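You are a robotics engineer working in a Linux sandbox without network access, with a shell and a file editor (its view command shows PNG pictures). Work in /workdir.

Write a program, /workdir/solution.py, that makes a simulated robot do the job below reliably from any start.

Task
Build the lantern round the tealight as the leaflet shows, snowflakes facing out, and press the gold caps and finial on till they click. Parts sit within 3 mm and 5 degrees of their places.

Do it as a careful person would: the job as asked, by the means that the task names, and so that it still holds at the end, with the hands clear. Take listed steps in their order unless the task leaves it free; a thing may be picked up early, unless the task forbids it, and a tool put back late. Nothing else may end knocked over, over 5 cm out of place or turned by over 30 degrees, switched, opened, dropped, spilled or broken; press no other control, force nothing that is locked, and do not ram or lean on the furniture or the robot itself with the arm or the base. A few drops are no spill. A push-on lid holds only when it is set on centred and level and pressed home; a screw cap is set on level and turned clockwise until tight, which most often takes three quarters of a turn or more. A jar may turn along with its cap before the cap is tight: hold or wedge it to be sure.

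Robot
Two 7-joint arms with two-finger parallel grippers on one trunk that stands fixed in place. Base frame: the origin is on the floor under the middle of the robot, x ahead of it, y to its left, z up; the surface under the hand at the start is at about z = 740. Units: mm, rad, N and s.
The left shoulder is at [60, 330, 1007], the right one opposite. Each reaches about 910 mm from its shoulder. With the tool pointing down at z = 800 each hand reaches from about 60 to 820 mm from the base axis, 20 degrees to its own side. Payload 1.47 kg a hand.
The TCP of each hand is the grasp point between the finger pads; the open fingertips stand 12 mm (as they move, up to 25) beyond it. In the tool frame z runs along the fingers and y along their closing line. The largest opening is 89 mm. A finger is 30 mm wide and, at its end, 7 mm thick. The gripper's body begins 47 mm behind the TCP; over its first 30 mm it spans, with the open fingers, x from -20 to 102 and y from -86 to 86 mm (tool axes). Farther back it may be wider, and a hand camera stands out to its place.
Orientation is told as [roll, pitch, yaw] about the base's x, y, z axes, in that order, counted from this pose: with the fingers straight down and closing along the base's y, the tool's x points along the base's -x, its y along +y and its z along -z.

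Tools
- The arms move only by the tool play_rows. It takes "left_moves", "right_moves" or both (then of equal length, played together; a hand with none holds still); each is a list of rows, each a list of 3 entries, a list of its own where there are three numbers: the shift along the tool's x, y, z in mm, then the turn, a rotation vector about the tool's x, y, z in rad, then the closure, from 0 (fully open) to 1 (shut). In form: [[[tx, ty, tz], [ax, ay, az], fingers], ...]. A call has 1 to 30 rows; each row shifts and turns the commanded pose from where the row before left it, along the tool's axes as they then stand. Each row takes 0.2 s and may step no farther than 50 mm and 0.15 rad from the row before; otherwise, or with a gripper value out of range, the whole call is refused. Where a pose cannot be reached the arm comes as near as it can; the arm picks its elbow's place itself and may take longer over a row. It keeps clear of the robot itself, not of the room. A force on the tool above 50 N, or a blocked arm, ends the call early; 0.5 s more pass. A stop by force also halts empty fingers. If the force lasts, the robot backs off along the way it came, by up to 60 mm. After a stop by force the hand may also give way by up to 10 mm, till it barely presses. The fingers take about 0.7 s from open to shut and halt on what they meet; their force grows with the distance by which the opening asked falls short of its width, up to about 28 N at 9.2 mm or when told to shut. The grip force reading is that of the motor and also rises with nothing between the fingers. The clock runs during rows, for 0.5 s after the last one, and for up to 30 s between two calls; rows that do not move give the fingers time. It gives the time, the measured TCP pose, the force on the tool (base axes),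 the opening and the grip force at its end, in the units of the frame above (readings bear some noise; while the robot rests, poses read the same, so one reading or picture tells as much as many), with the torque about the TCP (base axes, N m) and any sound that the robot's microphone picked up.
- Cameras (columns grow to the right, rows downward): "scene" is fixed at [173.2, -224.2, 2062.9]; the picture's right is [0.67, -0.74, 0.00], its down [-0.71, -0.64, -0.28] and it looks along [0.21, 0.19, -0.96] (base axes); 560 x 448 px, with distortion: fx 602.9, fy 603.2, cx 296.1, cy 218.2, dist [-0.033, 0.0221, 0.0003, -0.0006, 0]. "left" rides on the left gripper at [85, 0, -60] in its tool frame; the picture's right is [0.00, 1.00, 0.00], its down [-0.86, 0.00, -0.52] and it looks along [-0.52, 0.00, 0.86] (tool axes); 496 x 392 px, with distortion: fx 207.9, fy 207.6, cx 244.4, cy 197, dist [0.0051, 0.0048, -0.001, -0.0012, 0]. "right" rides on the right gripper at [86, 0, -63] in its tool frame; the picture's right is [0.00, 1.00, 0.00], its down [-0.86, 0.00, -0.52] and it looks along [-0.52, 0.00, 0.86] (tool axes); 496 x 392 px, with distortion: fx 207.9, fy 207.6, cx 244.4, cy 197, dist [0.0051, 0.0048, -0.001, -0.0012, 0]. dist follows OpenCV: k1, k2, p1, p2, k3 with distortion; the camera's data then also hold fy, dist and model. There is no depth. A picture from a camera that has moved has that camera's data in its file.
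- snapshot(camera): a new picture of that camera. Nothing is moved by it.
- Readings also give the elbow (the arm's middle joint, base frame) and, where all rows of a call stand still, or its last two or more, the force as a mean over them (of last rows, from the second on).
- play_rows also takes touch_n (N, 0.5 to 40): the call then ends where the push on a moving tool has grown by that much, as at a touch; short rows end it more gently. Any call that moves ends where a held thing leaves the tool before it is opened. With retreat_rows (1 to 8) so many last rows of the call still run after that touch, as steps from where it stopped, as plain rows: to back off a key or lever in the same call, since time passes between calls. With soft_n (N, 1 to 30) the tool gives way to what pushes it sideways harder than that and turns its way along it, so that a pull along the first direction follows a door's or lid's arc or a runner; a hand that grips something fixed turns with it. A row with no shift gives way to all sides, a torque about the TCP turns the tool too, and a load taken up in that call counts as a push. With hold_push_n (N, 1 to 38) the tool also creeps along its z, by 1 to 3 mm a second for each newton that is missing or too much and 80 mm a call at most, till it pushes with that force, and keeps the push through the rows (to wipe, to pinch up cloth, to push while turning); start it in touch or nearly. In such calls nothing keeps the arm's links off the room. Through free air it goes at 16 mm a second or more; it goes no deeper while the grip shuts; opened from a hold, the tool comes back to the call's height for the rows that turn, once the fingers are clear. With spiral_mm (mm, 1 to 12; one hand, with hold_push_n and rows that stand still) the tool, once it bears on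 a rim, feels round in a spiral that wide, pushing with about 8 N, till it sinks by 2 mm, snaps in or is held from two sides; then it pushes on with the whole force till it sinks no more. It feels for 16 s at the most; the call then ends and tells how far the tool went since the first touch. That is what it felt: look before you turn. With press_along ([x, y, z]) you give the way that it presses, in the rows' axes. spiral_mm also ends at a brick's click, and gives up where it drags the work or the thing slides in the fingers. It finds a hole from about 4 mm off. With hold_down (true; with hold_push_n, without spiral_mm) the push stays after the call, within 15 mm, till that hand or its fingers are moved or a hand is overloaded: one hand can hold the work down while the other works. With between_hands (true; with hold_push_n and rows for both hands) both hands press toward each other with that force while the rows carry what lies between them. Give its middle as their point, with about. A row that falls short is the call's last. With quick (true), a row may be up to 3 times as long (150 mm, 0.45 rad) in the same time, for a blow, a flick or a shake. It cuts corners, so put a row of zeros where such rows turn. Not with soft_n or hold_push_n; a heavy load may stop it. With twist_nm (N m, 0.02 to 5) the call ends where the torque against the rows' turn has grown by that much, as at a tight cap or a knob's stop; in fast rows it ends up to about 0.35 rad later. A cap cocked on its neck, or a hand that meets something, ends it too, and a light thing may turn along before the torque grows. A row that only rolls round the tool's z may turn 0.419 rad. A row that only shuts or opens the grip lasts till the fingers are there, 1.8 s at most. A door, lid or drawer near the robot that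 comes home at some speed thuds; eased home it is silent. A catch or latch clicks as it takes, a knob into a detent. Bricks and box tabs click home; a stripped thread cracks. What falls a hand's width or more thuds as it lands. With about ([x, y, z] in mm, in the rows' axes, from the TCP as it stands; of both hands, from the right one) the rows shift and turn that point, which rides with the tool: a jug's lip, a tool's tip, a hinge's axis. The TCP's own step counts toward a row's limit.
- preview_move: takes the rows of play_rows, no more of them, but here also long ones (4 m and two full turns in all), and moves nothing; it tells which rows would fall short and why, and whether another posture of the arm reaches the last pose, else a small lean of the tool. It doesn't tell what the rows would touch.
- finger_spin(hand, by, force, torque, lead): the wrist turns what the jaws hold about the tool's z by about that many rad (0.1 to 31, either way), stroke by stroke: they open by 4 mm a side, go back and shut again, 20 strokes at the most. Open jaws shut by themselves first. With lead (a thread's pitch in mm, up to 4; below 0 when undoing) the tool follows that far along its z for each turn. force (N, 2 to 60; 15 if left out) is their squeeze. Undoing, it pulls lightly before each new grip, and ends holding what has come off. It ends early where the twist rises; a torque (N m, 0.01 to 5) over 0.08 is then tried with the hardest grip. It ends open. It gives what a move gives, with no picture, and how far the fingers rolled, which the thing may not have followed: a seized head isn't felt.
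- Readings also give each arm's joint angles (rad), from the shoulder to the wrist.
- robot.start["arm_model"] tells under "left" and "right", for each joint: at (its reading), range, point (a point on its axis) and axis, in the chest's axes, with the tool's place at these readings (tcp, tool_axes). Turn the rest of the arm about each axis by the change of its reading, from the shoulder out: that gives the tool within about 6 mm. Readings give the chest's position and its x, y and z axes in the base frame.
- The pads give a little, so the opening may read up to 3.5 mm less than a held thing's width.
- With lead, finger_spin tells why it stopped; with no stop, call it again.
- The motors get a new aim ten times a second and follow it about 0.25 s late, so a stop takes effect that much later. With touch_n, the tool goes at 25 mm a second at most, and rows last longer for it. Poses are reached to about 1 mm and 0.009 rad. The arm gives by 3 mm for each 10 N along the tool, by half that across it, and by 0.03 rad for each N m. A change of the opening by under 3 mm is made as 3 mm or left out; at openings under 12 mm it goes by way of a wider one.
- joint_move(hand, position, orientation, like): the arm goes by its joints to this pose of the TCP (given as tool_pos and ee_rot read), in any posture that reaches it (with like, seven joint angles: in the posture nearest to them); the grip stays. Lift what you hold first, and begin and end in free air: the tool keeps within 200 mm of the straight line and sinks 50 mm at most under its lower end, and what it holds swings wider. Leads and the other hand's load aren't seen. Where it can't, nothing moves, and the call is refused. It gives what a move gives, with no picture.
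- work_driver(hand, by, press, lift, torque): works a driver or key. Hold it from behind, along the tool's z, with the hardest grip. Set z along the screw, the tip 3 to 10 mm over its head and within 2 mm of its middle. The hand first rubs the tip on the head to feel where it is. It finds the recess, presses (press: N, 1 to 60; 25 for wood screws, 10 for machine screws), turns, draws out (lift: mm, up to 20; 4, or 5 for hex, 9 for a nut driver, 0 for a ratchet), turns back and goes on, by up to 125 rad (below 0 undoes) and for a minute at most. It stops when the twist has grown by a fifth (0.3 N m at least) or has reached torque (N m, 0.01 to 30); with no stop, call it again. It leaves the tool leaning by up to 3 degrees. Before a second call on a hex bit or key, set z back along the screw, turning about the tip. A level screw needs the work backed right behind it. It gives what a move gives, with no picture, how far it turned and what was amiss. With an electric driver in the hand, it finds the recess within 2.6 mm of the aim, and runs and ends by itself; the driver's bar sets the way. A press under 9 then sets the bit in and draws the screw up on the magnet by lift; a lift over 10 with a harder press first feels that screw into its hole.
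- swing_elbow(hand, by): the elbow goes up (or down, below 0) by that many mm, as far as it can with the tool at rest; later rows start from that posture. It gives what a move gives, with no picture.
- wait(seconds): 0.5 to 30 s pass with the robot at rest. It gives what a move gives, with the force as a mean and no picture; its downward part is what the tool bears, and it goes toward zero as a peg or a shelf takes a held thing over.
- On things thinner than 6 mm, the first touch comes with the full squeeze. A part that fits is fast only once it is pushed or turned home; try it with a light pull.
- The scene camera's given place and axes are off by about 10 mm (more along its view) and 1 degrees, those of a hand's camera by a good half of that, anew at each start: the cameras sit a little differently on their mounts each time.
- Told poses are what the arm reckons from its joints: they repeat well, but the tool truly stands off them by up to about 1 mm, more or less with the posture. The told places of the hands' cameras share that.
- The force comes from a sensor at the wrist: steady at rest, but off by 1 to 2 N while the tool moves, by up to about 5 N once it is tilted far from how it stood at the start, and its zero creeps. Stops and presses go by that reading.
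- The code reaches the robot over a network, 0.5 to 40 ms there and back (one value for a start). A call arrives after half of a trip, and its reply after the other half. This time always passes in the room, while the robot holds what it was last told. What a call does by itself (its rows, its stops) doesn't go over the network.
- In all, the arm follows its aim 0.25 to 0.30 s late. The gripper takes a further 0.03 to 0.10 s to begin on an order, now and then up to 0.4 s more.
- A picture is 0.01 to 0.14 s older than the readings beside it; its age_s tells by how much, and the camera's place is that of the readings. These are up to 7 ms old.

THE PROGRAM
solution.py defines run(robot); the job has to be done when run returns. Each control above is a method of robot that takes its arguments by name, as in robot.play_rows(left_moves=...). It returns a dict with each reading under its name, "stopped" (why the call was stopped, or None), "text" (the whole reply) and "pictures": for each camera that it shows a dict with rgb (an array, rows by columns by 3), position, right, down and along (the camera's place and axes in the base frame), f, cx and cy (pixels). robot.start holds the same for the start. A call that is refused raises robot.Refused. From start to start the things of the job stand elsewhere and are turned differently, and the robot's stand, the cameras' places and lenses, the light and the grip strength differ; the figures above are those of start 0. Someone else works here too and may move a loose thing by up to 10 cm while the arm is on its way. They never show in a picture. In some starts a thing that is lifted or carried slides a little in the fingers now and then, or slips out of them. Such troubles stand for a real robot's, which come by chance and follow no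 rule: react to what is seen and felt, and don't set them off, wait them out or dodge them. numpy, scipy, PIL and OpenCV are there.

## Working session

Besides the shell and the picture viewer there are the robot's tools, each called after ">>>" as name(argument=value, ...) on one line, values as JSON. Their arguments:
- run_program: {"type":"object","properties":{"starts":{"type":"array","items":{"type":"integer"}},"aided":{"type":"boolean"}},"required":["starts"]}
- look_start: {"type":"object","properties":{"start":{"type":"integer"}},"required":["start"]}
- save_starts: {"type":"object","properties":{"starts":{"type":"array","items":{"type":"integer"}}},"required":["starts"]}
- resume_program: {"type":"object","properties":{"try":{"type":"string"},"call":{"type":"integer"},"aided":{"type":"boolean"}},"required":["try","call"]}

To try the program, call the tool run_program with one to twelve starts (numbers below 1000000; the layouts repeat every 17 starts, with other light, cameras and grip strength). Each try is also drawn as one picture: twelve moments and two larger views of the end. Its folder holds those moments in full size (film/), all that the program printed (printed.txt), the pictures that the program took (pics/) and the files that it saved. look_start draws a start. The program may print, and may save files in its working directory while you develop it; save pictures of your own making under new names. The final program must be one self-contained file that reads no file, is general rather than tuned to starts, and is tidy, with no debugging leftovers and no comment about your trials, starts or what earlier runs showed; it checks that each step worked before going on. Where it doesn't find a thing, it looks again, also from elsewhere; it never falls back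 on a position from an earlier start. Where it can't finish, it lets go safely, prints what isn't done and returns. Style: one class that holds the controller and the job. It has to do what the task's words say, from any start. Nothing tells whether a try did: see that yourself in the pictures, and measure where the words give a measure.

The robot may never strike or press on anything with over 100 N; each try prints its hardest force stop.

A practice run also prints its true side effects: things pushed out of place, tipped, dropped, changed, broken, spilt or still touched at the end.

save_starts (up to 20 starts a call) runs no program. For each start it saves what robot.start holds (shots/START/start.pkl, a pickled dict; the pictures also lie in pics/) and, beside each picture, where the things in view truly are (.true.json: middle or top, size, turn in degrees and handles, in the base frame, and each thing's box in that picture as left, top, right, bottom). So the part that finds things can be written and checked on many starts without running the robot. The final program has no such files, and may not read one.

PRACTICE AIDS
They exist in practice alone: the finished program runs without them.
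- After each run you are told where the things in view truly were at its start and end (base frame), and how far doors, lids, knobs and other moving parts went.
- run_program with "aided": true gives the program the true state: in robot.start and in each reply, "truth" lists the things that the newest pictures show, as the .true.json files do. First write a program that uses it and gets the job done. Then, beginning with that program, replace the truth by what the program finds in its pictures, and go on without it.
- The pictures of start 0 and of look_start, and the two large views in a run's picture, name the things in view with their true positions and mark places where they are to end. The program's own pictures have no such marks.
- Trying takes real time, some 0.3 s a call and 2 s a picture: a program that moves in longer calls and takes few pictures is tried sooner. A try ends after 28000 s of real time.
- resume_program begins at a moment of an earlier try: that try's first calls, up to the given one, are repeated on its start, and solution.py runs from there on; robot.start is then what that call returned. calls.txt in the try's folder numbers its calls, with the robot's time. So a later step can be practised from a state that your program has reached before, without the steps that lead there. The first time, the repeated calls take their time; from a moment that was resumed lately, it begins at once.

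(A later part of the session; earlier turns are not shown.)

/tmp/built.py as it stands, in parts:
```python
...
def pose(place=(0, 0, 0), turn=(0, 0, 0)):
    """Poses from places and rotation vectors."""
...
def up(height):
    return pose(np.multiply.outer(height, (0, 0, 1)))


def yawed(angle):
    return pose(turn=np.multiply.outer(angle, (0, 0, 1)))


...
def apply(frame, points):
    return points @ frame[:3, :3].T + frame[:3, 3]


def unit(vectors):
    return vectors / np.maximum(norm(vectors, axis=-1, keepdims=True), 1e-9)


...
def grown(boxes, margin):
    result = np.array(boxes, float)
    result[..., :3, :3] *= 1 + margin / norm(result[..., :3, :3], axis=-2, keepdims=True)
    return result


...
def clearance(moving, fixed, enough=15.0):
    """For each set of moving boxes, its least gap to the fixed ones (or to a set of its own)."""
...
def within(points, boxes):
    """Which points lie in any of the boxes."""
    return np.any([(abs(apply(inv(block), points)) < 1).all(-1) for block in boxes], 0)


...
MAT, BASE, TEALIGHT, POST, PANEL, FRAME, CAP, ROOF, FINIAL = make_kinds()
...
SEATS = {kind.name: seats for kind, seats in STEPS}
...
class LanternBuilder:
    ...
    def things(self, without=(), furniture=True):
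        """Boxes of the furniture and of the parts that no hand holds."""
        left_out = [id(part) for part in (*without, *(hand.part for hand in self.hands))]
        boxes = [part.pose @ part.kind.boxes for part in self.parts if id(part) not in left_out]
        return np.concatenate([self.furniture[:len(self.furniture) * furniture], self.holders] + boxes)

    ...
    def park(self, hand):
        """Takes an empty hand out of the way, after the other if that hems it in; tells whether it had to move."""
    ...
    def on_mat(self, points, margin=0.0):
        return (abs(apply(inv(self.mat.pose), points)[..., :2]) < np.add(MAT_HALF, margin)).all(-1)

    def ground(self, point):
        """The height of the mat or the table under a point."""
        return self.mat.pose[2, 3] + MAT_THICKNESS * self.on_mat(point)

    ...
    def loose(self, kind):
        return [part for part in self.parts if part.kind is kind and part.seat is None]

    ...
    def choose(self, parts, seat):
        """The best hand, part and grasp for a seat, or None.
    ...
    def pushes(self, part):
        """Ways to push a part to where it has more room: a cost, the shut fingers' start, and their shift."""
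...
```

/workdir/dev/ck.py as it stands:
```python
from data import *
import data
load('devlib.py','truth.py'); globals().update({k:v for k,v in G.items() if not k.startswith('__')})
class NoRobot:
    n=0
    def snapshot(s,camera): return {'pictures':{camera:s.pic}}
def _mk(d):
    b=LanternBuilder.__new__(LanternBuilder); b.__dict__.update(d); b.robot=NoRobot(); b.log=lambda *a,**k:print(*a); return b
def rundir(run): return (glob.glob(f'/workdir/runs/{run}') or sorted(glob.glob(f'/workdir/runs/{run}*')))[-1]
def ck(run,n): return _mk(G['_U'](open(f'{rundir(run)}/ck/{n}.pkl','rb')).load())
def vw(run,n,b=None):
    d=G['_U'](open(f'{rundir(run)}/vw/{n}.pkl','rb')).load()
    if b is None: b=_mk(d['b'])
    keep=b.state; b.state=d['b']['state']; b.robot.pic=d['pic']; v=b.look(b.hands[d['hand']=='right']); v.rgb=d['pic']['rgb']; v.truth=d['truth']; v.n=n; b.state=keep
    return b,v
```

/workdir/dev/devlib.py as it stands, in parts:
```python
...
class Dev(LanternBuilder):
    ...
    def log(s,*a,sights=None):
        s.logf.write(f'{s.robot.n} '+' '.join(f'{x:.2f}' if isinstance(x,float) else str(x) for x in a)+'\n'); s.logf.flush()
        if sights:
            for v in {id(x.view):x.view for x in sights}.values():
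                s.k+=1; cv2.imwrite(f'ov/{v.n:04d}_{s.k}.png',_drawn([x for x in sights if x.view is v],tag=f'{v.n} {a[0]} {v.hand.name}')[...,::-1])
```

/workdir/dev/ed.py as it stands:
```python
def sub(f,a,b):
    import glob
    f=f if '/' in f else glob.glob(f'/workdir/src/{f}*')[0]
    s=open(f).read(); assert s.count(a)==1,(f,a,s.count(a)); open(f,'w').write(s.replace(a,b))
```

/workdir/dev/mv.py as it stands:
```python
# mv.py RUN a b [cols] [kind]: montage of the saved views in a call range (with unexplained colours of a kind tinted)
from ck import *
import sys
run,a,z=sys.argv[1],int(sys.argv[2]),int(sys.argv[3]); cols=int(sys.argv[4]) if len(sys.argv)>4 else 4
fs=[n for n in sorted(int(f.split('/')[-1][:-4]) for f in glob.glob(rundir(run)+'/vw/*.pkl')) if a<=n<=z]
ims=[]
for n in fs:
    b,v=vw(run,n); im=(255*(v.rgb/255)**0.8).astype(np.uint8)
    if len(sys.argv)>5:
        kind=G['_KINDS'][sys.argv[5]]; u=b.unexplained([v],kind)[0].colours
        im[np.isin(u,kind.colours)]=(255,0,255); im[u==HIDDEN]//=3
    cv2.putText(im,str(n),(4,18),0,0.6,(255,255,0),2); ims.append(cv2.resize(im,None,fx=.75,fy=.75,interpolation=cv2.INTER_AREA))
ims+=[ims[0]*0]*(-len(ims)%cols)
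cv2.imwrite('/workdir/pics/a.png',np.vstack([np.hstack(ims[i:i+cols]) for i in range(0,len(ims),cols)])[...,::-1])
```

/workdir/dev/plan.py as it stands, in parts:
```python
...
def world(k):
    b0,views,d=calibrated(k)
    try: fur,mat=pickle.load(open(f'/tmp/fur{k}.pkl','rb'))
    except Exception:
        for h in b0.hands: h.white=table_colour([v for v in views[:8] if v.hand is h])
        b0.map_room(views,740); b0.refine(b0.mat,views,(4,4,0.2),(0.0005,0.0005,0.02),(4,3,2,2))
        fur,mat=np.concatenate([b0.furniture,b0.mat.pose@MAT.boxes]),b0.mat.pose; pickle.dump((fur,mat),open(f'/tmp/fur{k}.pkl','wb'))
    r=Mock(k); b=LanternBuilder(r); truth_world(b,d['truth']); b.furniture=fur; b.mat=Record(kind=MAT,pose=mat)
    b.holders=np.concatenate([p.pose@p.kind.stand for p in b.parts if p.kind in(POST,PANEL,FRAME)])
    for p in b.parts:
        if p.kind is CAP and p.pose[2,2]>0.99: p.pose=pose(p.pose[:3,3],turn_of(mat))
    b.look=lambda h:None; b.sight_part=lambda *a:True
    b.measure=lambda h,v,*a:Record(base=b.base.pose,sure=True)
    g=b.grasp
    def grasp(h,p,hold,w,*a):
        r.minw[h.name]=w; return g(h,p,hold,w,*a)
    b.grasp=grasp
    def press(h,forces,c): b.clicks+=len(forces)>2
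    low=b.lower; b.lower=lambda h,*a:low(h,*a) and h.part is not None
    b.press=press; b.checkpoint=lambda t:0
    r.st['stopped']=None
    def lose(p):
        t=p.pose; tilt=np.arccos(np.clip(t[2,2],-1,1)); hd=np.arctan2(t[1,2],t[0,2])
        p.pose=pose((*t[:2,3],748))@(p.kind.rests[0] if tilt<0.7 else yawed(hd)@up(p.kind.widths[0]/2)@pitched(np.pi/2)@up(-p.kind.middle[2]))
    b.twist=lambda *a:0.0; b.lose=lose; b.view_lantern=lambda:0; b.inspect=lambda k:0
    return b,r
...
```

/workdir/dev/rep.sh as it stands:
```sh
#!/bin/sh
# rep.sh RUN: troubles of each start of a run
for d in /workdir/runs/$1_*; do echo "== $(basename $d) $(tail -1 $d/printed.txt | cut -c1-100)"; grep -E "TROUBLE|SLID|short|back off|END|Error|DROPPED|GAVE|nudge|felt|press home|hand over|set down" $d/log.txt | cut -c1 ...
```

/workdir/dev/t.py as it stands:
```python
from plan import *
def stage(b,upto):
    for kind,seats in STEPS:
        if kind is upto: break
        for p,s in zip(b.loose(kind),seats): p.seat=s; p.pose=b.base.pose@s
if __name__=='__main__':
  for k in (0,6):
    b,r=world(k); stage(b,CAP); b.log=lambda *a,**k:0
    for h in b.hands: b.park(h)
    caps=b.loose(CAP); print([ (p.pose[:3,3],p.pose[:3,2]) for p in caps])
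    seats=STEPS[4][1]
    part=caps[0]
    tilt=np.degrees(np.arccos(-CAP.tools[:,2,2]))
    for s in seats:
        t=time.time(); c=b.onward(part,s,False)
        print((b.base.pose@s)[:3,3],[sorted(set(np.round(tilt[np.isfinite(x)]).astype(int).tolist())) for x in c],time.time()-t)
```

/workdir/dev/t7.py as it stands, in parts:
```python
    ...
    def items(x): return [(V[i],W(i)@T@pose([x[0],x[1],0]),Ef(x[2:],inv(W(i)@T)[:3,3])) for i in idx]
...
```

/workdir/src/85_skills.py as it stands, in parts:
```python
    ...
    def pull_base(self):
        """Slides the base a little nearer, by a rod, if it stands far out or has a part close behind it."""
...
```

>>> run_program(starts=[53,54,55,56,57,58,63,64,65,66,67,68])

```text
start 53: the program ran to its end; ended at 568 s after 260 calls; force stops 0; side effects: none; picture: runs/034_start53/film.png
truly, at the start (base frame, mm): battery tealight middle [489.0, 15.0, 765.0], turned 104.0 degrees; grooved post middle [405.0, 180.0, 798.0], turned -90.0 degrees; snowflake panel middle [539.0, 155.0, 798.0], turned -90.0 degrees; grooved post middle [405.0, 125.0, 798.0], turned -90.0 degrees; snowflake panel middle [539.0, 40.0, 798.0], turned -90.0 degrees; grooved post middle [405.0, 70.0, 798.0], turned -90.0 degrees; snowflake panel middle [629.0, 155.0, 798.0], turned -90.0 degrees; grooved post middle [405.0, 15.0, 798.0], turned -90.0 degrees; snowflake panel middle [629.0, 40.0, 798.0], turned -90.0 degrees; crown frame middle [605.0, -280.0, 759.0], turned -90.0 degrees; lantern roof middle [605.0, -410.0, 774.0], turned -90.0 degrees; corner cap middle [334.0, 51.0, 748.0], turned -92.0 degrees; corner cap middle [461.0, -342.0, 756.0], turned 28.0 degrees; corner cap middle [355.0,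 -448.0, 756.0], turned -59.0 degrees; corner cap middle [395.0, -405.0, 756.0], turned -90.0 degrees; pointed finial middle [721.0, -345.0, 749.0], turned 26.0 degrees
truly, at the end (base frame, mm): battery tealight middle [559.0, -120.0, 782.0], turned 106.0 degrees; grooved post middle [605.0, -166.0, 815.0], turned 180.0 degrees; snowflake panel middle [539.0, 155.0, 798.0], turned -90.0 degrees; grooved post middle [606.0, -74.0, 815.0], turned -90.0 degrees; snowflake panel middle [540.0, 40.0, 798.0], turned -90.0 degrees; grooved post middle [514.0, -166.0, 815.0], turned -90.0 degrees; snowflake panel middle [629.0, 155.0, 798.0], turned -90.0 degrees; grooved post middle [511.0, 5.0, 757.0], turned 5.0 degrees; snowflake panel middle [629.0, 40.0, 798.0], turned -90.0 degrees; crown frame middle [605.0, -280.0, 759.0], turned -90.0 degrees; lantern roof middle [605.0, -410.0, 774.0], turned -90.0 degrees; corner cap middle [334.0, 51.0, 748.0], turned -92.0 degrees; corner cap middle [461.0, -342.0, 756.0], turned 28.0 degrees; corner cap middle [355.0, -448.0, 756.0], turned -59.0 degrees; corner cap middle [395.0, -405.0, 756.0], turned -90.0 degrees; pointed finial middle [721.0, -345.0, 749.0], turned 26.0 degrees
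Not finished: a post cannot be taken hold of where it is seen. Not in place: post, panel, panel, panel, panel, crown frame, cap, cap, cap, cap, roof, finial.

start 54: the program ran to its end; ended at 1019 s after 546 calls; force stops 0; side effects: none; picture: runs/034_start54/film.png
truly, at the start (base frame, mm): battery tealight middle [358.0, -98.0, 765.0], turned -105.0 degrees; grooved post middle [355.0, 180.0, 798.0], turned -90.0 degrees; snowflake panel middle [489.0, 155.0, 798.0], turned -90.0 degrees; grooved post middle [355.0, 125.0, 798.0], turned -90.0 degrees; snowflake panel middle [489.0, 40.0, 798.0], turned -90.0 degrees; grooved post middle [355.0, 70.0, 798.0], turned -90.0 degrees; snowflake panel middle [579.0, 155.0, 798.0], turned -90.0 degrees; grooved post middle [355.0, 15.0, 798.0], turned -90.0 degrees; snowflake panel middle [579.0, 40.0, 798.0], turned -90.0 degrees; crown frame middle [538.0, -285.0, 759.0], turned -174.0 degrees; lantern roof middle [555.0, -410.0, 774.0], turned -90.0 degrees; corner cap middle [320.0, 21.0, 756.0], turned 150.0 degrees; corner cap middle [427.0, -270.0, 756.0], turned -11.0 degrees; corner cap middle [319.0, -334.0, 756.0], turned 103.0 degrees; corner cap middle [345.0, -405.0, 756.0], turned -90.0 degrees; pointed finial middle [601.0, -49.0, 758.0], turned -165.0 degrees
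truly, at the end (base frame, mm): grooved post middle [431.0, -166.0, 815.0], turned -95.0 degrees; grooved post middle [523.0, -175.0, 815.0], turned -95.0 degrees; snowflake panel middle [486.0, -79.0, 815.0], turned 175.0 degrees; grooved post middle [531.0, -83.0, 815.0], turned -96.0 degrees; grooved post middle [440.0, -75.0, 815.0], turned -96.0 degrees; snowflake panel middle [478.0, -171.0, 815.0], turned -5.0 degrees; crown frame middle [482.0, -125.0, 868.0], turned -95.0 degrees; corner cap middle [523.0, -174.0, 879.0], turned 52.0 degrees; corner cap middle [531.0, -83.0, 879.0], turned 10.0 degrees; corner cap middle [431.0, -166.0, 879.0], turned 130.0 degrees; corner cap middle [439.0, -75.0, 879.0], turned -46.0 degrees
The lantern is built.

start 55: the program ran to its end; ended at 300 s after 151 calls; force stops 0; side effects: none; picture: runs/034_start55/film.png
truly, at the start (base frame, mm): battery tealight middle [439.0, -152.0, 765.0], turned -138.0 degrees; grooved post middle [455.0, 180.0, 798.0], turned -90.0 degrees; snowflake panel middle [589.0, 155.0, 798.0], turned -90.0 degrees; grooved post middle [455.0, 125.0, 798.0], turned -90.0 degrees; snowflake panel middle [589.0, 40.0, 798.0], turned -90.0 degrees; grooved post middle [455.0, 70.0, 798.0], turned -90.0 degrees; snowflake panel middle [679.0, 155.0, 798.0], turned -90.0 degrees; grooved post middle [455.0, 15.0, 798.0], turned -90.0 degrees; snowflake panel middle [679.0, 40.0, 798.0], turned -90.0 degrees; crown frame middle [655.0, -280.0, 759.0], turned -90.0 degrees; lantern roof middle [655.0, -410.0, 774.0], turned -90.0 degrees; corner cap middle [407.0, -415.0, 756.0], turned 123.0 degrees; corner cap middle [511.0, -194.0, 756.0], turned -61.0 degrees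; corner cap middle [727.0, -395.0, 756.0], turned -1.0 degrees; corner cap middle [445.0, -405.0, 756.0], turned -90.0 degrees; pointed finial middle [498.0, -473.0, 750.0], turned -164.0 degrees
truly, at the end (base frame, mm): battery tealight middle [610.0, -120.0, 782.0], turned -108.0 degrees; grooved post middle [455.0, 180.0, 798.0], turned -90.0 degrees; snowflake panel middle [589.0, 155.0, 798.0], turned -90.0 degrees; grooved post middle [455.0, 125.0, 798.0], turned -90.0 degrees; grooved post middle [455.0, 70.0, 798.0], turned -90.0 degrees; snowflake panel middle [679.0, 155.0, 798.0], turned -90.0 degrees; grooved post middle [455.0, 15.0, 798.0], turned -90.0 degrees; snowflake panel middle [679.0, 40.0, 798.0], turned -90.0 degrees; crown frame middle [655.0, -280.0, 759.0], turned -90.0 degrees; lantern roof middle [655.0, -410.0, 774.0], turned -90.0 degrees; corner cap middle [407.0, -415.0, 756.0], turned 123.0 degrees; corner cap middle [511.0, -194.0, 756.0], turned -61.0 degrees; corner cap middle [727.0, -395.0, 756.0], turned -1.0 degrees; corner cap middle [445.0, -405.0, 756.0], turned -90.0 degrees; pointed finial middle [498.0, -473.0, 750.0], turned -164.0 degrees
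Not finished: a tealight does not stay on its seat. Not in place: tealight, post, post, post, post, panel, panel, panel, panel, crown frame, cap, cap, cap, cap, roof, finial.

start 56: the program ran to its end; ended at 1006 s after 528 calls; force stops 0; side effects: none; picture: runs/034_start56/film.png
truly, at the start (base frame, mm): battery tealight middle [385.0, -112.0, 765.0], turned 111.0 degrees; grooved post middle [405.0, 230.0, 798.0], turned -90.0 degrees; snowflake panel middle [539.0, 205.0, 798.0], turned -90.0 degrees; grooved post middle [405.0, 175.0, 798.0], turned -90.0 degrees; snowflake panel middle [539.0, 90.0, 798.0], turned -90.0 degrees; grooved post middle [405.0, 120.0, 798.0], turned -90.0 degrees; snowflake panel middle [629.0, 205.0, 798.0], turned -90.0 degrees; grooved post middle [405.0, 65.0, 798.0], turned -90.0 degrees; snowflake panel middle [629.0, 90.0, 798.0], turned -90.0 degrees; crown frame middle [638.0, -211.0, 756.0], turned 95.0 degrees; lantern roof middle [605.0, -360.0, 774.0], turned -90.0 degrees; corner cap middle [435.0, -155.0, 756.0], turned 110.0 degrees; corner cap middle [420.0, -274.0, 756.0], turned 127.0 degrees; corner cap middle [361.0, -384.0, 756.0], turned 0.0 degrees; corner cap middle [395.0, -355.0, 756.0], turned -90.0 degrees; pointed finial middle [489.0, -235.0, 758.0], turned -27.0 degrees
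truly, at the end (base frame, mm): grooved post middle [517.0, -115.0, 815.0], turned 179.0 degrees; snowflake panel middle [563.0, -116.0, 815.0], turned -1.0 degrees; grooved post middle [610.0, -25.0, 815.0], turned -91.0 degrees; snowflake panel middle [610.0, -72.0, 815.0], turned 89.0 degrees; grooved post middle [518.0, -23.0, 815.0], turned -91.0 degrees; snowflake panel middle [518.0, -69.0, 815.0], turned -91.0 degrees; grooved post middle [609.0, -117.0, 815.0], turned -91.0 degrees; snowflake panel middle [564.0, -24.0, 815.0], turned 179.0 degrees; crown frame middle [564.0, -70.0, 868.0], turned 89.0 degrees; lantern roof middle [564.0, -69.0, 891.0], turned -91.0 degrees; corner cap middle [609.0, -116.0, 879.0], turned 106.0 degrees; corner cap middle [610.0, -24.0, 879.0], turned 155.0 degrees; corner cap middle [518.0, -23.0, 879.0], turned 58.0 degrees; corner cap middle [517.0, -115.0, 879.0], turned -74.0 degrees; pointed finial middle [564.0, -69.0, 925.0], turned 90.0 degrees
The lantern is built.

start 57: the program ran to its end; ended at 983 s after 525 calls; force stops 0; side effects: none; picture: runs/034_start57/film.png
truly, at the start (base frame, mm): battery tealight middle [443.0, -52.0, 765.0], turned 88.0 degrees; grooved post middle [455.0, 230.0, 798.0], turned -90.0 degrees; snowflake panel middle [589.0, 205.0, 798.0], turned -90.0 degrees; grooved post middle [455.0, 175.0, 798.0], turned -90.0 degrees; snowflake panel middle [589.0, 90.0, 798.0], turned -90.0 degrees; grooved post middle [455.0, 120.0, 798.0], turned -90.0 degrees; snowflake panel middle [679.0, 205.0, 798.0], turned -90.0 degrees; grooved post middle [455.0, 65.0, 798.0], turned -90.0 degrees; snowflake panel middle [679.0, 90.0, 798.0], turned -90.0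 degrees; crown frame middle [684.0, -214.0, 758.0], turned -13.0 degrees; lantern roof middle [655.0, -360.0, 774.0], turned -90.0 degrees; corner cap middle [385.0, -299.0, 748.0], turned 78.0 degrees; corner cap middle [720.0, -396.0, 756.0], turned -106.0 degrees; corner cap middle [513.0, -333.0, 756.0], turned -20.0 degrees; corner cap middle [445.0, -355.0, 756.0], turned -90.0 degrees; pointed finial middle [410.0, -98.0, 758.0], turned 110.0 degrees
truly, at the end (base frame, mm): grooved post middle [566.0, -116.0, 815.0], turned -90.0 degrees; grooved post middle [657.0, -24.0, 815.0], turned -91.0 degrees; snowflake panel middle [566.0, -71.0, 815.0], turned -90.0 degrees; grooved post middle [566.0, -25.0, 815.0], turned -89.0 degrees; snowflake panel middle [611.0, -24.0, 815.0], turned -180.0 degrees; crown frame middle [612.0, -70.0, 868.0], turned 0.0 degrees; lantern roof middle [613.0, -69.0, 891.0], turned -90.0 degrees; corner cap middle [565.0, -24.0, 879.0], turned -75.0 degrees; corner cap middle [658.0, -116.0, 879.0], turned -77.0 degrees; corner cap middle [657.0, -24.0, 879.0], turned 14.0 degrees; corner cap middle [566.0, -116.0, 879.0], turned -60.0 degrees; pointed finial middle [613.0, -69.0, 925.0], turned 101.0 degrees
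The lantern is built.

start 58: the program ran to its end; ended at 1006 s after 556 calls; force stops 0; side effects: none; picture: runs/034_start58/film.png
truly, at the start (base frame, mm): battery tealight middle [510.0, -70.0, 765.0], turned -90.0 degrees; grooved post middle [505.0, 230.0, 798.0], turned -90.0 degrees; snowflake panel middle [639.0, 205.0, 798.0], turned -90.0 degrees; grooved post middle [505.0, 175.0, 798.0], turned -90.0 degrees; snowflake panel middle [639.0, 90.0, 798.0], turned -90.0 degrees; grooved post middle [505.0, 120.0, 798.0], turned -90.0 degrees; snowflake panel middle [729.0, 205.0, 798.0], turned -90.0 degrees; grooved post middle [505.0, 65.0, 798.0], turned -90.0 degrees; snowflake panel middle [729.0, 90.0, 798.0], turned -90.0 degrees; crown frame middle [705.0, -230.0, 759.0], turned -90.0 degrees; lantern roof middle [705.0, -360.0, 774.0], turned -90.0 degrees; corner cap middle [483.0, -10.0, 756.0], turned 109.0 degrees; corner cap middle [546.0, -185.0, 756.0], turned 92.0 degrees; corner cap middle [614.0, -180.0, 756.0], turned -88.0 degrees; corner cap middle [495.0, -355.0, 756.0], turned -90.0 degrees; pointed finial middle [510.0, -123.0, 758.0], turned -132.0 degrees
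truly, at the end (base frame, mm): grooved post middle [615.0, -22.0, 815.0], turned -90.0 degrees; grooved post middle [708.0, -23.0, 815.0], turned -91.0 degrees; snowflake panel middle [661.0, -22.0, 815.0], turned 179.0 degrees; grooved post middle [615.0, -114.0, 815.0], turned -90.0 degrees; snowflake panel middle [615.0, -68.0, 815.0], turned -90.0 degrees; crown frame middle [662.0, -68.0, 868.0], turned -90.0 degrees; lantern roof middle [662.0, -68.0, 891.0], turned -90.0 degrees; corner cap middle [707.0, -115.0, 879.0], turned 85.0 degrees; corner cap middle [707.0, -23.0, 879.0], turned 11.0 degrees; corner cap middle [615.0, -22.0, 879.0], turned -58.0 degrees; corner cap middle [615.0, -114.0, 879.0], turned -63.0 degrees; pointed finial middle [662.0, -68.0, 925.0], turned -166.0 degrees
The lantern is built.

start 63: the program ran to its end; ended at 967 s after 518 calls; force stops 0; side effects: none; picture: runs/034_start63/film.png
truly, at the start (base frame, mm): battery tealight middle [436.0, 44.0, 765.0], turned 67.0 degrees; grooved post middle [455.0, 280.0, 798.0], turned -90.0 degrees; snowflake panel middle [589.0, 255.0, 798.0], turned -90.0 degrees; grooved post middle [455.0, 225.0, 798.0], turned -90.0 degrees; snowflake panel middle [589.0, 140.0, 798.0], turned -90.0 degrees; grooved post middle [455.0, 170.0, 798.0], turned -90.0 degrees; snowflake panel middle [679.0, 255.0, 798.0], turned -90.0 degrees; grooved post middle [455.0, 115.0, 798.0], turned -90.0 degrees; snowflake panel middle [679.0, 140.0, 798.0], turned -90.0 degrees; crown frame middle [665.0, -179.0, 759.0], turned -26.0 degrees; lantern roof middle [655.0, -310.0, 774.0], turned -90.0 degrees; corner cap middle [514.0, 159.0, 756.0], turned -177.0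 degrees; corner cap middle [500.0, -130.0, 756.0], turned -99.0 degrees; corner cap middle [525.0, -357.0, 756.0], turned 10.0 degrees; corner cap middle [445.0, -305.0, 756.0], turned -90.0 degrees; pointed finial middle [406.0, -270.0, 758.0], turned -53.0 degrees
truly, at the end (base frame, mm): grooved post middle [564.0, -64.0, 815.0], turned -91.0 degrees; snowflake panel middle [564.0, -18.0, 815.0], turned -90.0 degrees; grooved post middle [564.0, 28.0, 815.0], turned -90.0 degrees; crown frame middle [610.0, -18.0, 868.0], turned 0.0 degrees; lantern roof middle [610.0, -18.0, 891.0], turned -1.0 degrees; corner cap middle [655.0, -65.0, 879.0], turned 152.0 degrees; corner cap middle [656.0, 27.0, 879.0], turned -65.0 degrees; corner cap middle [563.0, -64.0, 879.0], turned 26.0 degrees; corner cap middle [564.0, 28.0, 879.0], turned -62.0 degrees; pointed finial middle [610.0, -18.0, 925.0], turned 44.0 degrees
The lantern is built.

start 64: the program ran to its end; ended at 943 s after 515 calls; force stops 0; side effects: none; picture: runs/034_start64/film.png
truly, at the start (base frame, mm): battery tealight middle [493.0, -51.0, 765.0], turned -176.0 degrees; grooved post middle [505.0, 180.0, 798.0], turned -90.0 degrees; snowflake panel middle [639.0, 155.0, 798.0], turned -90.0 degrees; grooved post middle [505.0, 125.0, 798.0], turned -90.0 degrees; snowflake panel middle [639.0, 40.0, 798.0], turned -90.0 degrees; grooved post middle [505.0, 70.0, 798.0], turned -90.0 degrees; snowflake panel middle [729.0, 155.0, 798.0], turned -90.0 degrees; grooved post middle [505.0, 15.0, 798.0], turned -90.0 degrees; snowflake panel middle [729.0, 40.0, 798.0], turned -90.0 degrees; crown frame middle [705.0, -280.0, 759.0], turned -90.0 degrees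; lantern roof middle [705.0, -410.0, 774.0], turned -90.0 degrees; corner cap middle [465.0, -452.0, 756.0], turned -151.0 degrees; corner cap middle [505.0, -357.0, 756.0], turned 46.0 degrees; corner cap middle [614.0, -339.0, 756.0], turned 11.0 degrees; corner cap middle [495.0, -405.0, 756.0], turned -90.0 degrees; pointed finial middle [463.0, -296.0, 758.0], turned -178.0 degrees
truly, at the end (base frame, mm): grooved post middle [707.0, -165.0, 815.0], turned -90.0 degrees; grooved post middle [615.0, -164.0, 815.0], turned -92.0 degrees; snowflake panel middle [617.0, -118.0, 815.0], turned -91.0 degrees; grooved post middle [616.0, -72.0, 815.0], turned -90.0 degrees; snowflake panel middle [660.0, -165.0, 815.0], turned -1.0 degrees; crown frame middle [662.0, -118.0, 868.0], turned -91.0 degrees; lantern roof middle [662.0, -119.0, 891.0], turned -90.0 degrees; corner cap middle [615.0, -164.0, 879.0], turned -111.0 degrees; corner cap middle [707.0, -165.0, 879.0], turned 67.0 degrees; corner cap middle [708.0, -73.0, 879.0], turned 10.0 degrees; corner cap middle [616.0, -72.0, 879.0], turned -59.0 degrees; pointed finial middle [662.0, -119.0, 925.0], turned -150.0 degrees
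The lantern is built.

start 65: the program ran to its end; ended at 1038 s after 558 calls; force stops 0; side effects: none; picture: runs/034_start65/film.png
truly, at the start (base frame, mm): battery tealight middle [401.0, 68.0, 765.0], turned -83.0 degrees; grooved post middle [355.0, 230.0, 798.0], turned -90.0 degrees; snowflake panel middle [489.0, 205.0, 798.0], turned -90.0 degrees; grooved post middle [355.0, 175.0, 798.0], turned -90.0 degrees; snowflake panel middle [489.0, 90.0, 798.0], turned -90.0 degrees; grooved post middle [355.0, 120.0, 798.0], turned -90.0 degrees; snowflake panel middle [579.0, 205.0, 798.0], turned -90.0 degrees; grooved post middle [355.0, 65.0, 798.0], turned -90.0 degrees; snowflake panel middle [579.0, 90.0, 798.0], turned -90.0 degrees; crown frame middle [527.0, -221.0, 759.0], turned 112.0 degrees; lantern roof middle [555.0, -360.0, 774.0], turned -90.0 degrees; corner cap middle [397.0, -202.0, 756.0], turned 7.0 degrees; corner cap middle [320.0, -21.0, 756.0], turned 155.0 degrees; corner cap middle [309.0, -234.0, 756.0], turned 164.0 degrees; corner cap middle [345.0, -355.0, 756.0], turned -90.0 degrees; pointed finial middle [277.0, -334.0, 749.0], turned -165.0 degrees
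truly, at the end (base frame, mm): grooved post middle [465.0, -24.0, 815.0], turned -89.0 degrees; grooved post middle [465.0, -115.0, 815.0], turned -90.0 degrees; snowflake panel middle [465.0, -68.0, 815.0], turned -90.0 degrees; snowflake panel middle [512.0, -23.0, 815.0], turned 180.0 degrees; grooved post middle [557.0, -115.0, 815.0], turned -88.0 degrees; crown frame middle [511.0, -69.0, 868.0], turned 180.0 degrees; lantern roof middle [512.0, -69.0, 891.0], turned 0.0 degrees; corner cap middle [557.0, -24.0, 879.0], turned 25.0 degrees; corner cap middle [465.0, -115.0, 879.0], turned 166.0 degrees; corner cap middle [557.0, -116.0, 879.0], turned -178.0 degrees; corner cap middle [465.0, -23.0, 879.0], turned -78.0 degrees; pointed finial middle [512.0, -69.0, 925.0], turned -165.0 degrees
The lantern is built.

start 66: the program ran to its end; ended at 1058 s after 561 calls; force stops 0; side effects: none; picture: runs/034_start66/film.png
truly, at the start (base frame, mm): battery tealight middle [411.0, -34.0, 765.0], turned 75.0 degrees; grooved post middle [405.0, 180.0, 798.0], turned -90.0 degrees; snowflake panel middle [539.0, 155.0, 798.0], turned -90.0 degrees; grooved post middle [405.0, 125.0, 798.0], turned -90.0 degrees; snowflake panel middle [539.0, 40.0, 798.0], turned -90.0 degrees; grooved post middle [405.0, 70.0, 798.0], turned -90.0 degrees; snowflake panel middle [629.0, 155.0, 798.0], turned -90.0 degrees; grooved post middle [405.0, 15.0, 798.0], turned -90.0 degrees; snowflake panel middle [629.0, 40.0, 798.0], turned -90.0 degrees; crown frame middle [589.0, -266.0, 759.0], turned 89.0 degrees; lantern roof middle [605.0, -410.0, 774.0], turned -90.0 degrees; corner cap middle [333.0, -132.0, 748.0], turned -118.0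 degrees; corner cap middle [492.0, -268.0, 756.0], turned 118.0 degrees; corner cap middle [354.0, -227.0, 756.0], turned -93.0 degrees; corner cap middle [395.0, -405.0, 756.0], turned -90.0 degrees; pointed finial middle [677.0, -387.0, 758.0], turned 47.0 degrees
truly, at the end (base frame, mm): grooved post middle [510.0, -162.0, 815.0], turned 179.0 degrees; snowflake panel middle [511.0, -117.0, 815.0], turned -91.0 degrees; grooved post middle [604.0, -72.0, 815.0], turned -92.0 degrees; snowflake panel middle [603.0, -119.0, 815.0], turned 89.0 degrees; grooved post middle [602.0, -164.0, 815.0], turned -93.0 degrees; snowflake panel middle [557.0, -163.0, 815.0], turned -1.0 degrees; grooved post middle [511.0, -71.0, 815.0], turned -91.0 degrees; snowflake panel middle [558.0, -71.0, 815.0], turned 179.0 degrees; crown frame middle [557.0, -117.0, 868.0], turned 89.0 degrees; lantern roof middle [557.0, -117.0, 891.0], turned -91.0 degrees; corner cap middle [510.0, -163.0, 879.0], turned 46.0 degrees; corner cap middle [602.0, -164.0, 879.0], turned 117.0 degrees; corner cap middle [604.0, -72.0, 879.0], turned -62.0 degrees; corner cap middle [512.0, -71.0, 879.0], turned -51.0 degrees; pointed finial middle [557.0, -117.0, 925.0], turned -47.0 degrees
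The lantern is built.

start 67: the program ran to its end; ended at 938 s after 503 calls; force stops 0; side effects: none; picture: runs/034_start67/film.png
truly, at the start (base frame, mm): battery tealight middle [512.0, 81.0, 765.0], turned 149.0 degrees; grooved post middle [505.0, 330.0, 798.0], turned -90.0 degrees; snowflake panel middle [639.0, 305.0, 798.0], turned -90.0 degrees; grooved post middle [505.0, 275.0, 798.0], turned -90.0 degrees; snowflake panel middle [639.0, 190.0, 798.0], turned -90.0 degrees; grooved post middle [505.0, 220.0, 798.0], turned -90.0 degrees; snowflake panel middle [729.0, 305.0, 798.0], turned -90.0 degrees; grooved post middle [505.0, 165.0, 798.0], turned -90.0 degrees; snowflake panel middle [729.0, 190.0, 798.0], turned -90.0 degrees; crown frame middle [705.0, -130.0, 759.0], turned -90.0 degrees; lantern roof middle [705.0, -260.0, 774.0], turned -90.0 degrees; corner cap middle [559.0, -139.0, 756.0], turned 175.0 degrees; corner cap middle [639.0, -293.0, 756.0], turned -180.0 degrees; corner cap middle [786.0, -182.0, 756.0], turned -87.0 degrees; corner cap middle [495.0, -255.0, 756.0], turned -90.0 degrees; pointed finial middle [466.0, 17.0, 758.0], turned -16.0 degrees
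truly, at the end (base frame, mm): snowflake panel middle [615.0, 30.0, 815.0], turned -90.0 degrees; grooved post middle [615.0, 75.0, 815.0], turned -90.0 degrees; snowflake panel middle [661.0, 76.0, 815.0], turned -180.0 degrees; grooved post middle [615.0, -16.0, 815.0], turned -89.0 degrees; grooved post middle [706.0, 76.0, 815.0], turned 0.0 degrees; crown frame middle [661.0, 29.0, 868.0], turned -89.0 degrees; lantern roof middle [661.0, 29.0, 891.0], turned -90.0 degrees; corner cap middle [706.0, 76.0, 879.0], turned -176.0 degrees; corner cap middle [707.0, -16.0, 879.0], turned 143.0 degrees; corner cap middle [614.0, 75.0, 879.0], turned -56.0 degrees; corner cap middle [615.0, -17.0, 879.0], turned -79.0 degrees; pointed finial middle [661.0, 29.0, 925.0], turned 61.0 degrees
The lantern is built.

start 68: the program ran to its end; ended at 1014 s after 565 calls; force stops 0; side effects: none; picture: runs/034_start68/film.png
truly, at the start (base frame, mm): battery tealight middle [392.0, -3.0, 765.0], turned -79.0 degrees; grooved post middle [405.0, 280.0, 798.0], turned -90.0 degrees; snowflake panel middle [539.0, 255.0, 798.0], turned -90.0 degrees; grooved post middle [405.0, 225.0, 798.0], turned -90.0 degrees; snowflake panel middle [539.0, 140.0, 798.0], turned -90.0 degrees; grooved post middle [405.0, 170.0, 798.0], turned -90.0 degrees; snowflake panel middle [629.0, 255.0, 798.0], turned -90.0 degrees; grooved post middle [405.0, 115.0, 798.0], turned -90.0 degrees; snowflake panel middle [629.0, 140.0, 798.0], turned -90.0 degrees; crown frame middle [605.0, -180.0, 759.0], turned -90.0 degrees; lantern roof middle [605.0, -310.0, 774.0], turned -90.0 degrees; corner cap middle [409.0, -353.0, 756.0], turned 128.0 degrees;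 corner cap middle [698.0, -123.0, 748.0], turned -25.0 degrees; corner cap middle [341.0, -117.0, 748.0], turned -80.0 degrees; corner cap middle [395.0, -305.0, 756.0], turned -90.0 degrees; pointed finial middle [451.0, -303.0, 758.0], turned 38.0 degrees
truly, at the end (base frame, mm): grooved post middle [476.0, 26.0, 815.0], turned -87.0 degrees; snowflake panel middle [531.0, -62.0, 815.0], turned 5.0 degrees; grooved post middle [484.0, -66.0, 815.0], turned -87.0 degrees; snowflake panel middle [480.0, -21.0, 815.0], turned -85.0 degrees; grooved post middle [576.0, -58.0, 815.0], turned -85.0 degrees; snowflake panel middle [523.0, 30.0, 815.0], turned -175.0 degrees; crown frame middle [526.0, -16.0, 868.0], turned -85.0 degrees; lantern roof middle [527.0, -16.0, 891.0], turned 5.0 degrees; corner cap middle [576.0, -58.0, 879.0], turned 157.0 degrees; corner cap middle [484.0, -65.0, 879.0], turned -19.0 degrees; corner cap middle [477.0, 26.0, 879.0], turned 50.0 degrees; corner cap middle [568.0, 34.0, 879.0], turned -47.0 degrees; pointed finial middle [527.0, -16.0, 925.0], turned 126.0 degrees
The lantern is built.
```

```bash
cd /workdir; sh dev/rep.sh 034 48 | sed 's/[0-9]* press home [a-z]* [0-9.]* \[[^]]*\];//g' | cut -c1-520; grep -E "at seat|lantern" runs/034_start55/log.txt | cut -c1-100 | tail -12; tail -12 runs/034_start54/log.txt | cut -c1-110
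```

```text
== 034_start53 Not finished: a post cannot be taken hold of where it is seen. Not in place: post, panel, panel, pan
158 ! the post slipped out of the fingers;175 ! the post slipped out of the fingers;193 ! a post cannot be taken hold of where;210 ! a post cannot be taken hold of where;226 ! a post cannot be taken hold of where;242 ! a post cannot be taken hold of where;259 ! a post cannot be taken hold of where;260 END t568 real898;
== 034_start54 The lantern is built.
354 short [-0.2 -0.2 -3.7];432 measure 1 0.70 0.82 SLID grip [-2.7  1.1] -1;546 END t1019 real1771;
== 034_start55 Not finished: a tealight does not stay on its seat. Not in place: tealight, post, post, post, post, 
151 END t300 real419;
== 034_start56 The lantern is built.
290 short [ 0.1  0.  -4.7];292 ! the crown frame was not where it had;419 ! the cap slipped out of the fingers;528 END t1006 real1817;
== 034_start57 The lantern is built.
330 short [ 0.6  0.1 -3.9];525 END t983 real1852;
== 034_start58 The lantern is built.
556 END t1006 real1826;
== 034_start63 The lantern is built.
518 END t967 real1906;
== 034_start64 The lantern is built.
515 END t943 real1743;
== 034_start65 The lantern is built.
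330 measure 1 0.72 0.97 SLID grip [-0.1  3.5] -1;334 measure 2 0.92 0.92 SLID grip [0.  3.1] -3;493 set down [ 339.6 -189.9  761. ] [-0.8 -0.5 -;527 ! the finial does not find its way in;558 END t1038 real1816;
== 034_start66 The lantern is built.
123 measure 1 0.76 0.89 SLID grip [-0.1  2.6] -1;127 measure 2 0.77 0.87 SLID grip [-0.5  3. ] 1;244 measure 2 0.71 0.92 SLID grip [-4.1  0.2] 2;408 ! the cap was not where it had been se;445 short [ 0.2 -0.5 -5.6];447 ! the cap was not where it had been se;561 END t1058 real1885;
== 034_start67 The lantern is built.
238 measure 2 0.83 0.85 SLID grip [-2.8  0.5] 5;503 END t938 real1750;
== 034_start68 The lantern is built.
565 END t1014 real1928;
103 lantern 0.41 [ 0.6 -0.9  0.3] -26
103 lantern 0.74 [0.1 0.  0.6] -5
121 lantern 0.80 [-0.9  1.1 -0. ] -1
121 at seat tealight 0.85 [-0.5 -0.3 -2.7] [0.84, 0.61]
130 at seat tealight 0.86 [-1.  -0.3 -2.2] [0.86, 0.57]
136 lantern 0.80 [-0.4 -0.8 -0.1] 2
136 at seat tealight 0.89 [-0.2  0.6 -3.3] [0.89, 0.64]
144 at seat tealight 0.86 [-0.7  0.3 -2.1] [0.86, 0.58]
150 lantern 0.79 [ 0.3  0.8 -0. ] -1
150 at seat tealight 0.84 [-0.4 -0.3 -2.6] [0.83, 0.62]
527 press 1.50 930.60 [-2.3  1.2  1.3] None
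529 press home left 0.39 [-0.  0. -1.]
534 press 15 963.50 [-1.5  1.8 15. ] None
535 press 22 962.40 [-4.   4.6 21.9] snap
536 press 1.50 962.70 [-0.2  0.3  2.4] None
537 == CK finial t999 real1751
545 lantern 0.82 [ 0.7 -1.4  1.1] -14
545 identify [ 481.2 -124.8  925.1] fin0/38:0.93
545 identify [ 481.3 -124.8  925.4] fin1/11:0.93
545 identify [ 481.3 -124.5  933.9] fin0/-64:0.64
545 at seat finial 0.93 [ 0.  -0.6  0.7] [0.93, 0.64]
546 END t1019 real1771
```

```bash
cd /workdir/runs && python - <<'EOF'
import glob,re,numpy as np,collections
D=collections.defaultdict(list)
for f in glob.glob('02[7]_*/log.txt')+glob.glob('03[1-4]_*/log.txt'):
    for l in open(f):
        m=re.match(r'\d+ at seat (\D+) ([\d.]+) \[([^]]*)\] \[([^]]*)\]',l)
        if m and float(m[2])>0.45: D[m[1]].append((float(m[2]),*map(float,m[3].split()),max(map(float,m[4].split(',')))-float(m[2])))
np.set_printoptions(precision=2,suppress=True,linewidth=200)
for k,v in D.items():
    v=np.array(v); print(k,len(v),'score',np.sort(v[:,0])[:4],'dz',np.sort(v[:,3])[[0,1,2,3,-4,-3,-2,-1]],'raised',np.sort(v[:,4])[-3:])
EOF
grep -E "choice|TROUBLE|width|at seat|measure|sight" 034_start53/log.txt | awk '$1>140' | cut -c1-110 | head -24; grep identify 034_start53/log.txt | tail -1 | cut -c1-100; cd ../dev; python mv.py 034_start53 187 193 4
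```

```text
tealight 32 score [0.81 0.81 0.84 0.84] dz [-3.3 -2.7 -2.6 -2.2  0.7  0.7  0.7  0.9] raised [0. 0. 0.]
post 105 score [0.7  0.75 0.76 0.76] dz [0.2 0.3 0.4 0.5 1.5 1.5 1.6 1.6] raised [0.01 0.01 0.01]
panel 95 score [0.47 0.52 0.53 0.56] dz [-3.5 -1.  -0.7 -0.6  1.2  1.6  2.3  6.9] raised [0.07 0.07 0.2 ]
crown frame 22 score [0.87 0.9  0.9  0.91] dz [0.8 1.  1.  1.  1.3 1.3 1.3 1.5] raised [0.   0.   0.01]
cap 84 score [0.7  0.74 0.76 0.76] dz [0.7 0.7 0.7 0.8 1.9 1.9 2.2 2.4] raised [0.01 0.01 0.01]
roof 21 score [0.68 0.71 0.72 0.72] dz [1.2 1.2 1.3 1.3 1.8 1.8 2.  2. ] raised [0.01 0.01 0.02]
finial 21 score [0.84 0.88 0.9  0.91] dz [0.4 0.4 0.7 0.7 1.3 1.3 1.3 1.4] raised [0.   0.01 0.01]
141 sight post right 0.92 157 0.54
143 sight post right 0.91 153 0.19
146 width 17.90
149 measure 1 0.74 0.74  grip [0.3 0.2] 1
158 TROUBLE the post slipped out of the fingers
166 at seat post 0.31 [ 0.8 -1.9  0.7] [0.32, 0.37]
166 at seat post 0.79 [0.5 0.2 1.3] [0.79, 0.71]
166 choice post right 0.61 [406.   14.8 748.7] z [-0.  0. -1.] 
169 sight post right 0.94 158 1.07
171 sight post right 0.90 154 0.15
172 width 17.90
175 TROUBLE the post slipped out of the fingers
183 at seat post 0.40 [ 0.8  1.4 -0.1] [0.42, 0.43]
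193 TROUBLE a post cannot be taken hold of where it is seen
202 at seat post 0.28 [-0.6  1.   0.5] [0.28, 0.26]
210 TROUBLE a post cannot be taken hold of where it is seen
218 at seat post 0.28 [-3.6  0.8 -0. ] [0.32, 0.33]
226 TROUBLE a post cannot be taken hold of where it is seen
234 at seat post 0.31 [-4.4  0.5  1.5] [0.31, 0.3]
242 TROUBLE a post cannot be taken hold of where it is seen
251 at seat post 0.29 [-4.5  0.6  1.1] [0.3, 0.32]
259 TROUBLE a post cannot be taken hold of where it is seen
259 identify [509.9   5.3 757.1] pos90/-85:0.95 pos90/-85:0.95 pos90/-85:0.94 pos90/-85:0.94 pos90/-
```

View /workdir/pics/a.png

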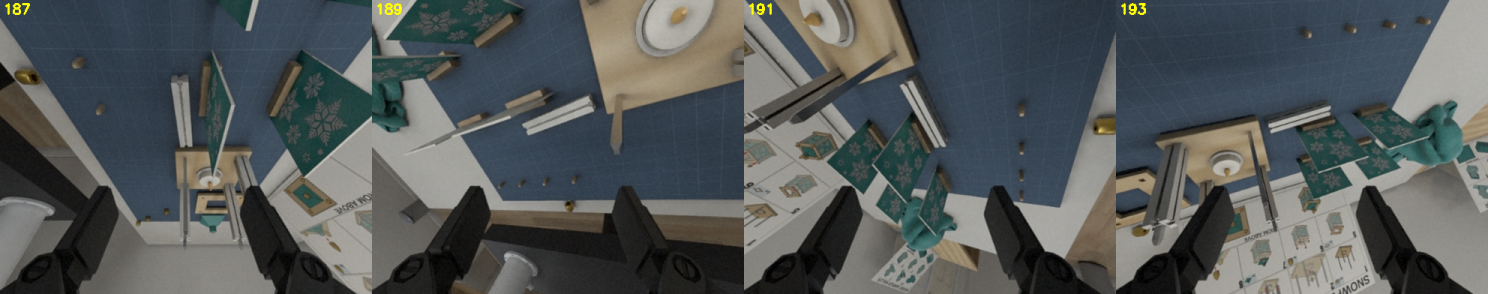

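```bash
cd /workdir/dev && cat > e.py <<'EOF'
from ed import sub
sub('75','-2.6 < (part.pose - goal)[2, 3] < 3.2','-5.5 < (part.pose - goal)[2, 3] < 3.4')
EOF
python e.py; cat > mc.py <<'EOF'
# mc.py kind n seed: how often a part dropped along its carry can be taken or pushed free
from t import *
name,N,seed=sys.argv[1],int(sys.argv[2]),int(sys.argv[3]); kind=dict(post=POST,panel=PANEL,tealight=TEALIGHT,frame=FRAME,cap=CAP,roof=ROOF,finial=FINIAL)[name]
rng=np.random.default_rng(seed); res=[]; t0=time.time()
def rest(kind):
    H=ConvexHull(kind.shape.points); com=kind.middle*(0.55 if kind is ROOF else 1)
    eq=np.unique(H.equations.round(2),axis=0); out=[]
    for e in eq:
        R=pose(turn=Rotation.align_vectors([(0,0,-1)],[e[:3]])[0].as_rotvec()); P=apply(R,kind.shape.points); R=up(-P[:,2].min())@R
        P=apply(R,kind.shape.points); F=np.float32(P[P[:,2]<0.7,:2]); c=apply(R,com)
        if cv2.pointPolygonTest(cv2.convexHull(F),c[:2].tolist(),True)>(-0.3 if kind.radius<30 else 3): out.append(pose((-c[0],-c[1],0))@R)
    return out
RS=rest(kind); tilts=np.round([np.degrees(np.arccos(r[2,2].clip(-1,1)))/10 for r in RS])
for i in range(N):
    k=int(rng.integers(17)); b,r=world(k); b.log=lambda *a,**k:0; b.pull_base(); stage(b,kind)
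    for h in b.hands: b.park(h)
    seats=sorted(SEATS[kind.name],key=lambda s:-(b.base.pose@s)[0,3]); m=int(rng.integers(len(seats)))
    L=b.loose(kind); L=[L[j] for j in rng.permutation(len(L))]
    for p,s in zip(L[:m],seats): p.seat=s; p.pose=b.base.pose@s
    p,seat=L[m],seats[m]; a,z=p.pose[:2,3].copy(),(b.base.pose@seat)[:2,3]
    for _ in range(500):
        xy=a+(z-a)*rng.random()+rng.normal(size=2)*35
        T=rng.choice([t for t in np.unique(tilts) if not(kind is POST and t!=9)]); R=RS[rng.choice(np.flatnonzero(tilts==T))]
        g=b.ground(np.r_[xy,0])
        if kind.radius<30 and abs(xy-b.base.pose[:2,3]).max()<58 and kind is TEALIGHT: g+=16
        p.pose=pose((*xy,g+.1))@yawed(rng.random()*7)@R
        if b.on_mat(np.r_[xy,0],-10) and not within(apply(p.pose,kind.shape.points),grown(b.things([p],furniture=False),.5)).any() and clearance((p.pose@kind.boxes)[None],b.things([p],furniture=False))[0]>-3*(kind is not PANEL): break
    s=''; P0=p.pose
    for n in range(5):
        if b.choose([p],seat): s+='T'; break
        c,h,tool,sh=min(b.pushes(p),key=lambda p:p[0],default=[np.inf]*4)
        if not np.isfinite(c): s+='X'; break
        s+='p'; p.pose=pose(sh-15*unit(sh))@p.pose
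    res.append(s)
    if s[-1]!='T': print(' stuck',k,m,s,(apply(P0,kind.middle)-b.base.pose[:3,3]).round(),P0[:3,2],flush=True)
import collections; print(name,dict(collections.Counter(res)),f'{time.time()-t0:.0f}s')
EOF
(timeout 560 python mc.py post 60 1 > /tmp/m1 2>&1 & timeout 560 python mc.py panel 60 1 > /tmp/m2 2>&1; wait; cat /tmp/m1 /tmp/m2)
```

```text
Traceback (most recent call last):
  File "/workdir/dev/mc.py", line 31, in <module>
    c,h,tool,sh=min(b.pushes(p),key=lambda p:p[0],default=[np.inf]*4)
                ~~~^^^^^^^^^^^^^^^^^^^^^^^^^^^^^^^^^^^^^^^^^^^^^^^^^^
  File "/tmp/built.py", line 1564, in pushes
    others = np.concatenate([self.things([part], furniture=False), self.clutter])
ValueError: all the input arrays must have same number of dimensions, but the array at index 0 has 3 dimension(s) and the array at index 1 has 1 dimension(s)
Traceback (most recent call last):
  File "/workdir/dev/mc.py", line 31, in <module>
    c,h,tool,sh=min(b.pushes(p),key=lambda p:p[0],default=[np.inf]*4)
                ~~~^^^^^^^^^^^^^^^^^^^^^^^^^^^^^^^^^^^^^^^^^^^^^^^^^^
  File "/tmp/built.py", line 1564, in pushes
    others = np.concatenate([self.things([part], furniture=False), self.clutter])
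ValueError: all the input arrays must have same number of dimensions, but the array at index 0 has 3 dimension(s) and the array at index 1 has 1 dimension(s)
```

```bash
cd /workdir/dev && sed -i 's/b.furniture=fur; b.mat=/b.furniture=fur; b.clutter=list(fur[5:-1]); b.mat=/' plan.py && (timeout 560 python mc.py post 60 1 > /tmp/m1 2>&1 & timeout 560 python mc.py panel 60 1 > /tmp/m2 2>&1; wait; cat /tmp/m1 /tmp/m2 | cut -c1-120)
```

```text
Traceback (most recent call last):
  File "/workdir/dev/mc.py", line 31, in <module>
    c,h,tool,sh=min(b.pushes(p),key=lambda p:p[0],default=[np.inf]*4)
                ~~~^^^^^^^^^^^^^^^^^^^^^^^^^^^^^^^^^^^^^^^^^^^^^^^^^^
  File "/tmp/built.py", line 1564, in pushes
    others = np.concatenate([self.things([part], furniture=False), self.clutter])
ValueError: all the input arrays must have same number of dimensions, but the array at index 0 has 3 dimension(s) and th
Traceback (most recent call last):
  File "/workdir/dev/mc.py", line 31, in <module>
    c,h,tool,sh=min(b.pushes(p),key=lambda p:p[0],default=[np.inf]*4)
                ~~~^^^^^^^^^^^^^^^^^^^^^^^^^^^^^^^^^^^^^^^^^^^^^^^^^^
  File "/tmp/built.py", line 1564, in pushes
    others = np.concatenate([self.things([part], furniture=False), self.clutter])
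ValueError: all the input arrays must have same number of dimensions, but the array at index 0 has 3 dimension(s) and th
```

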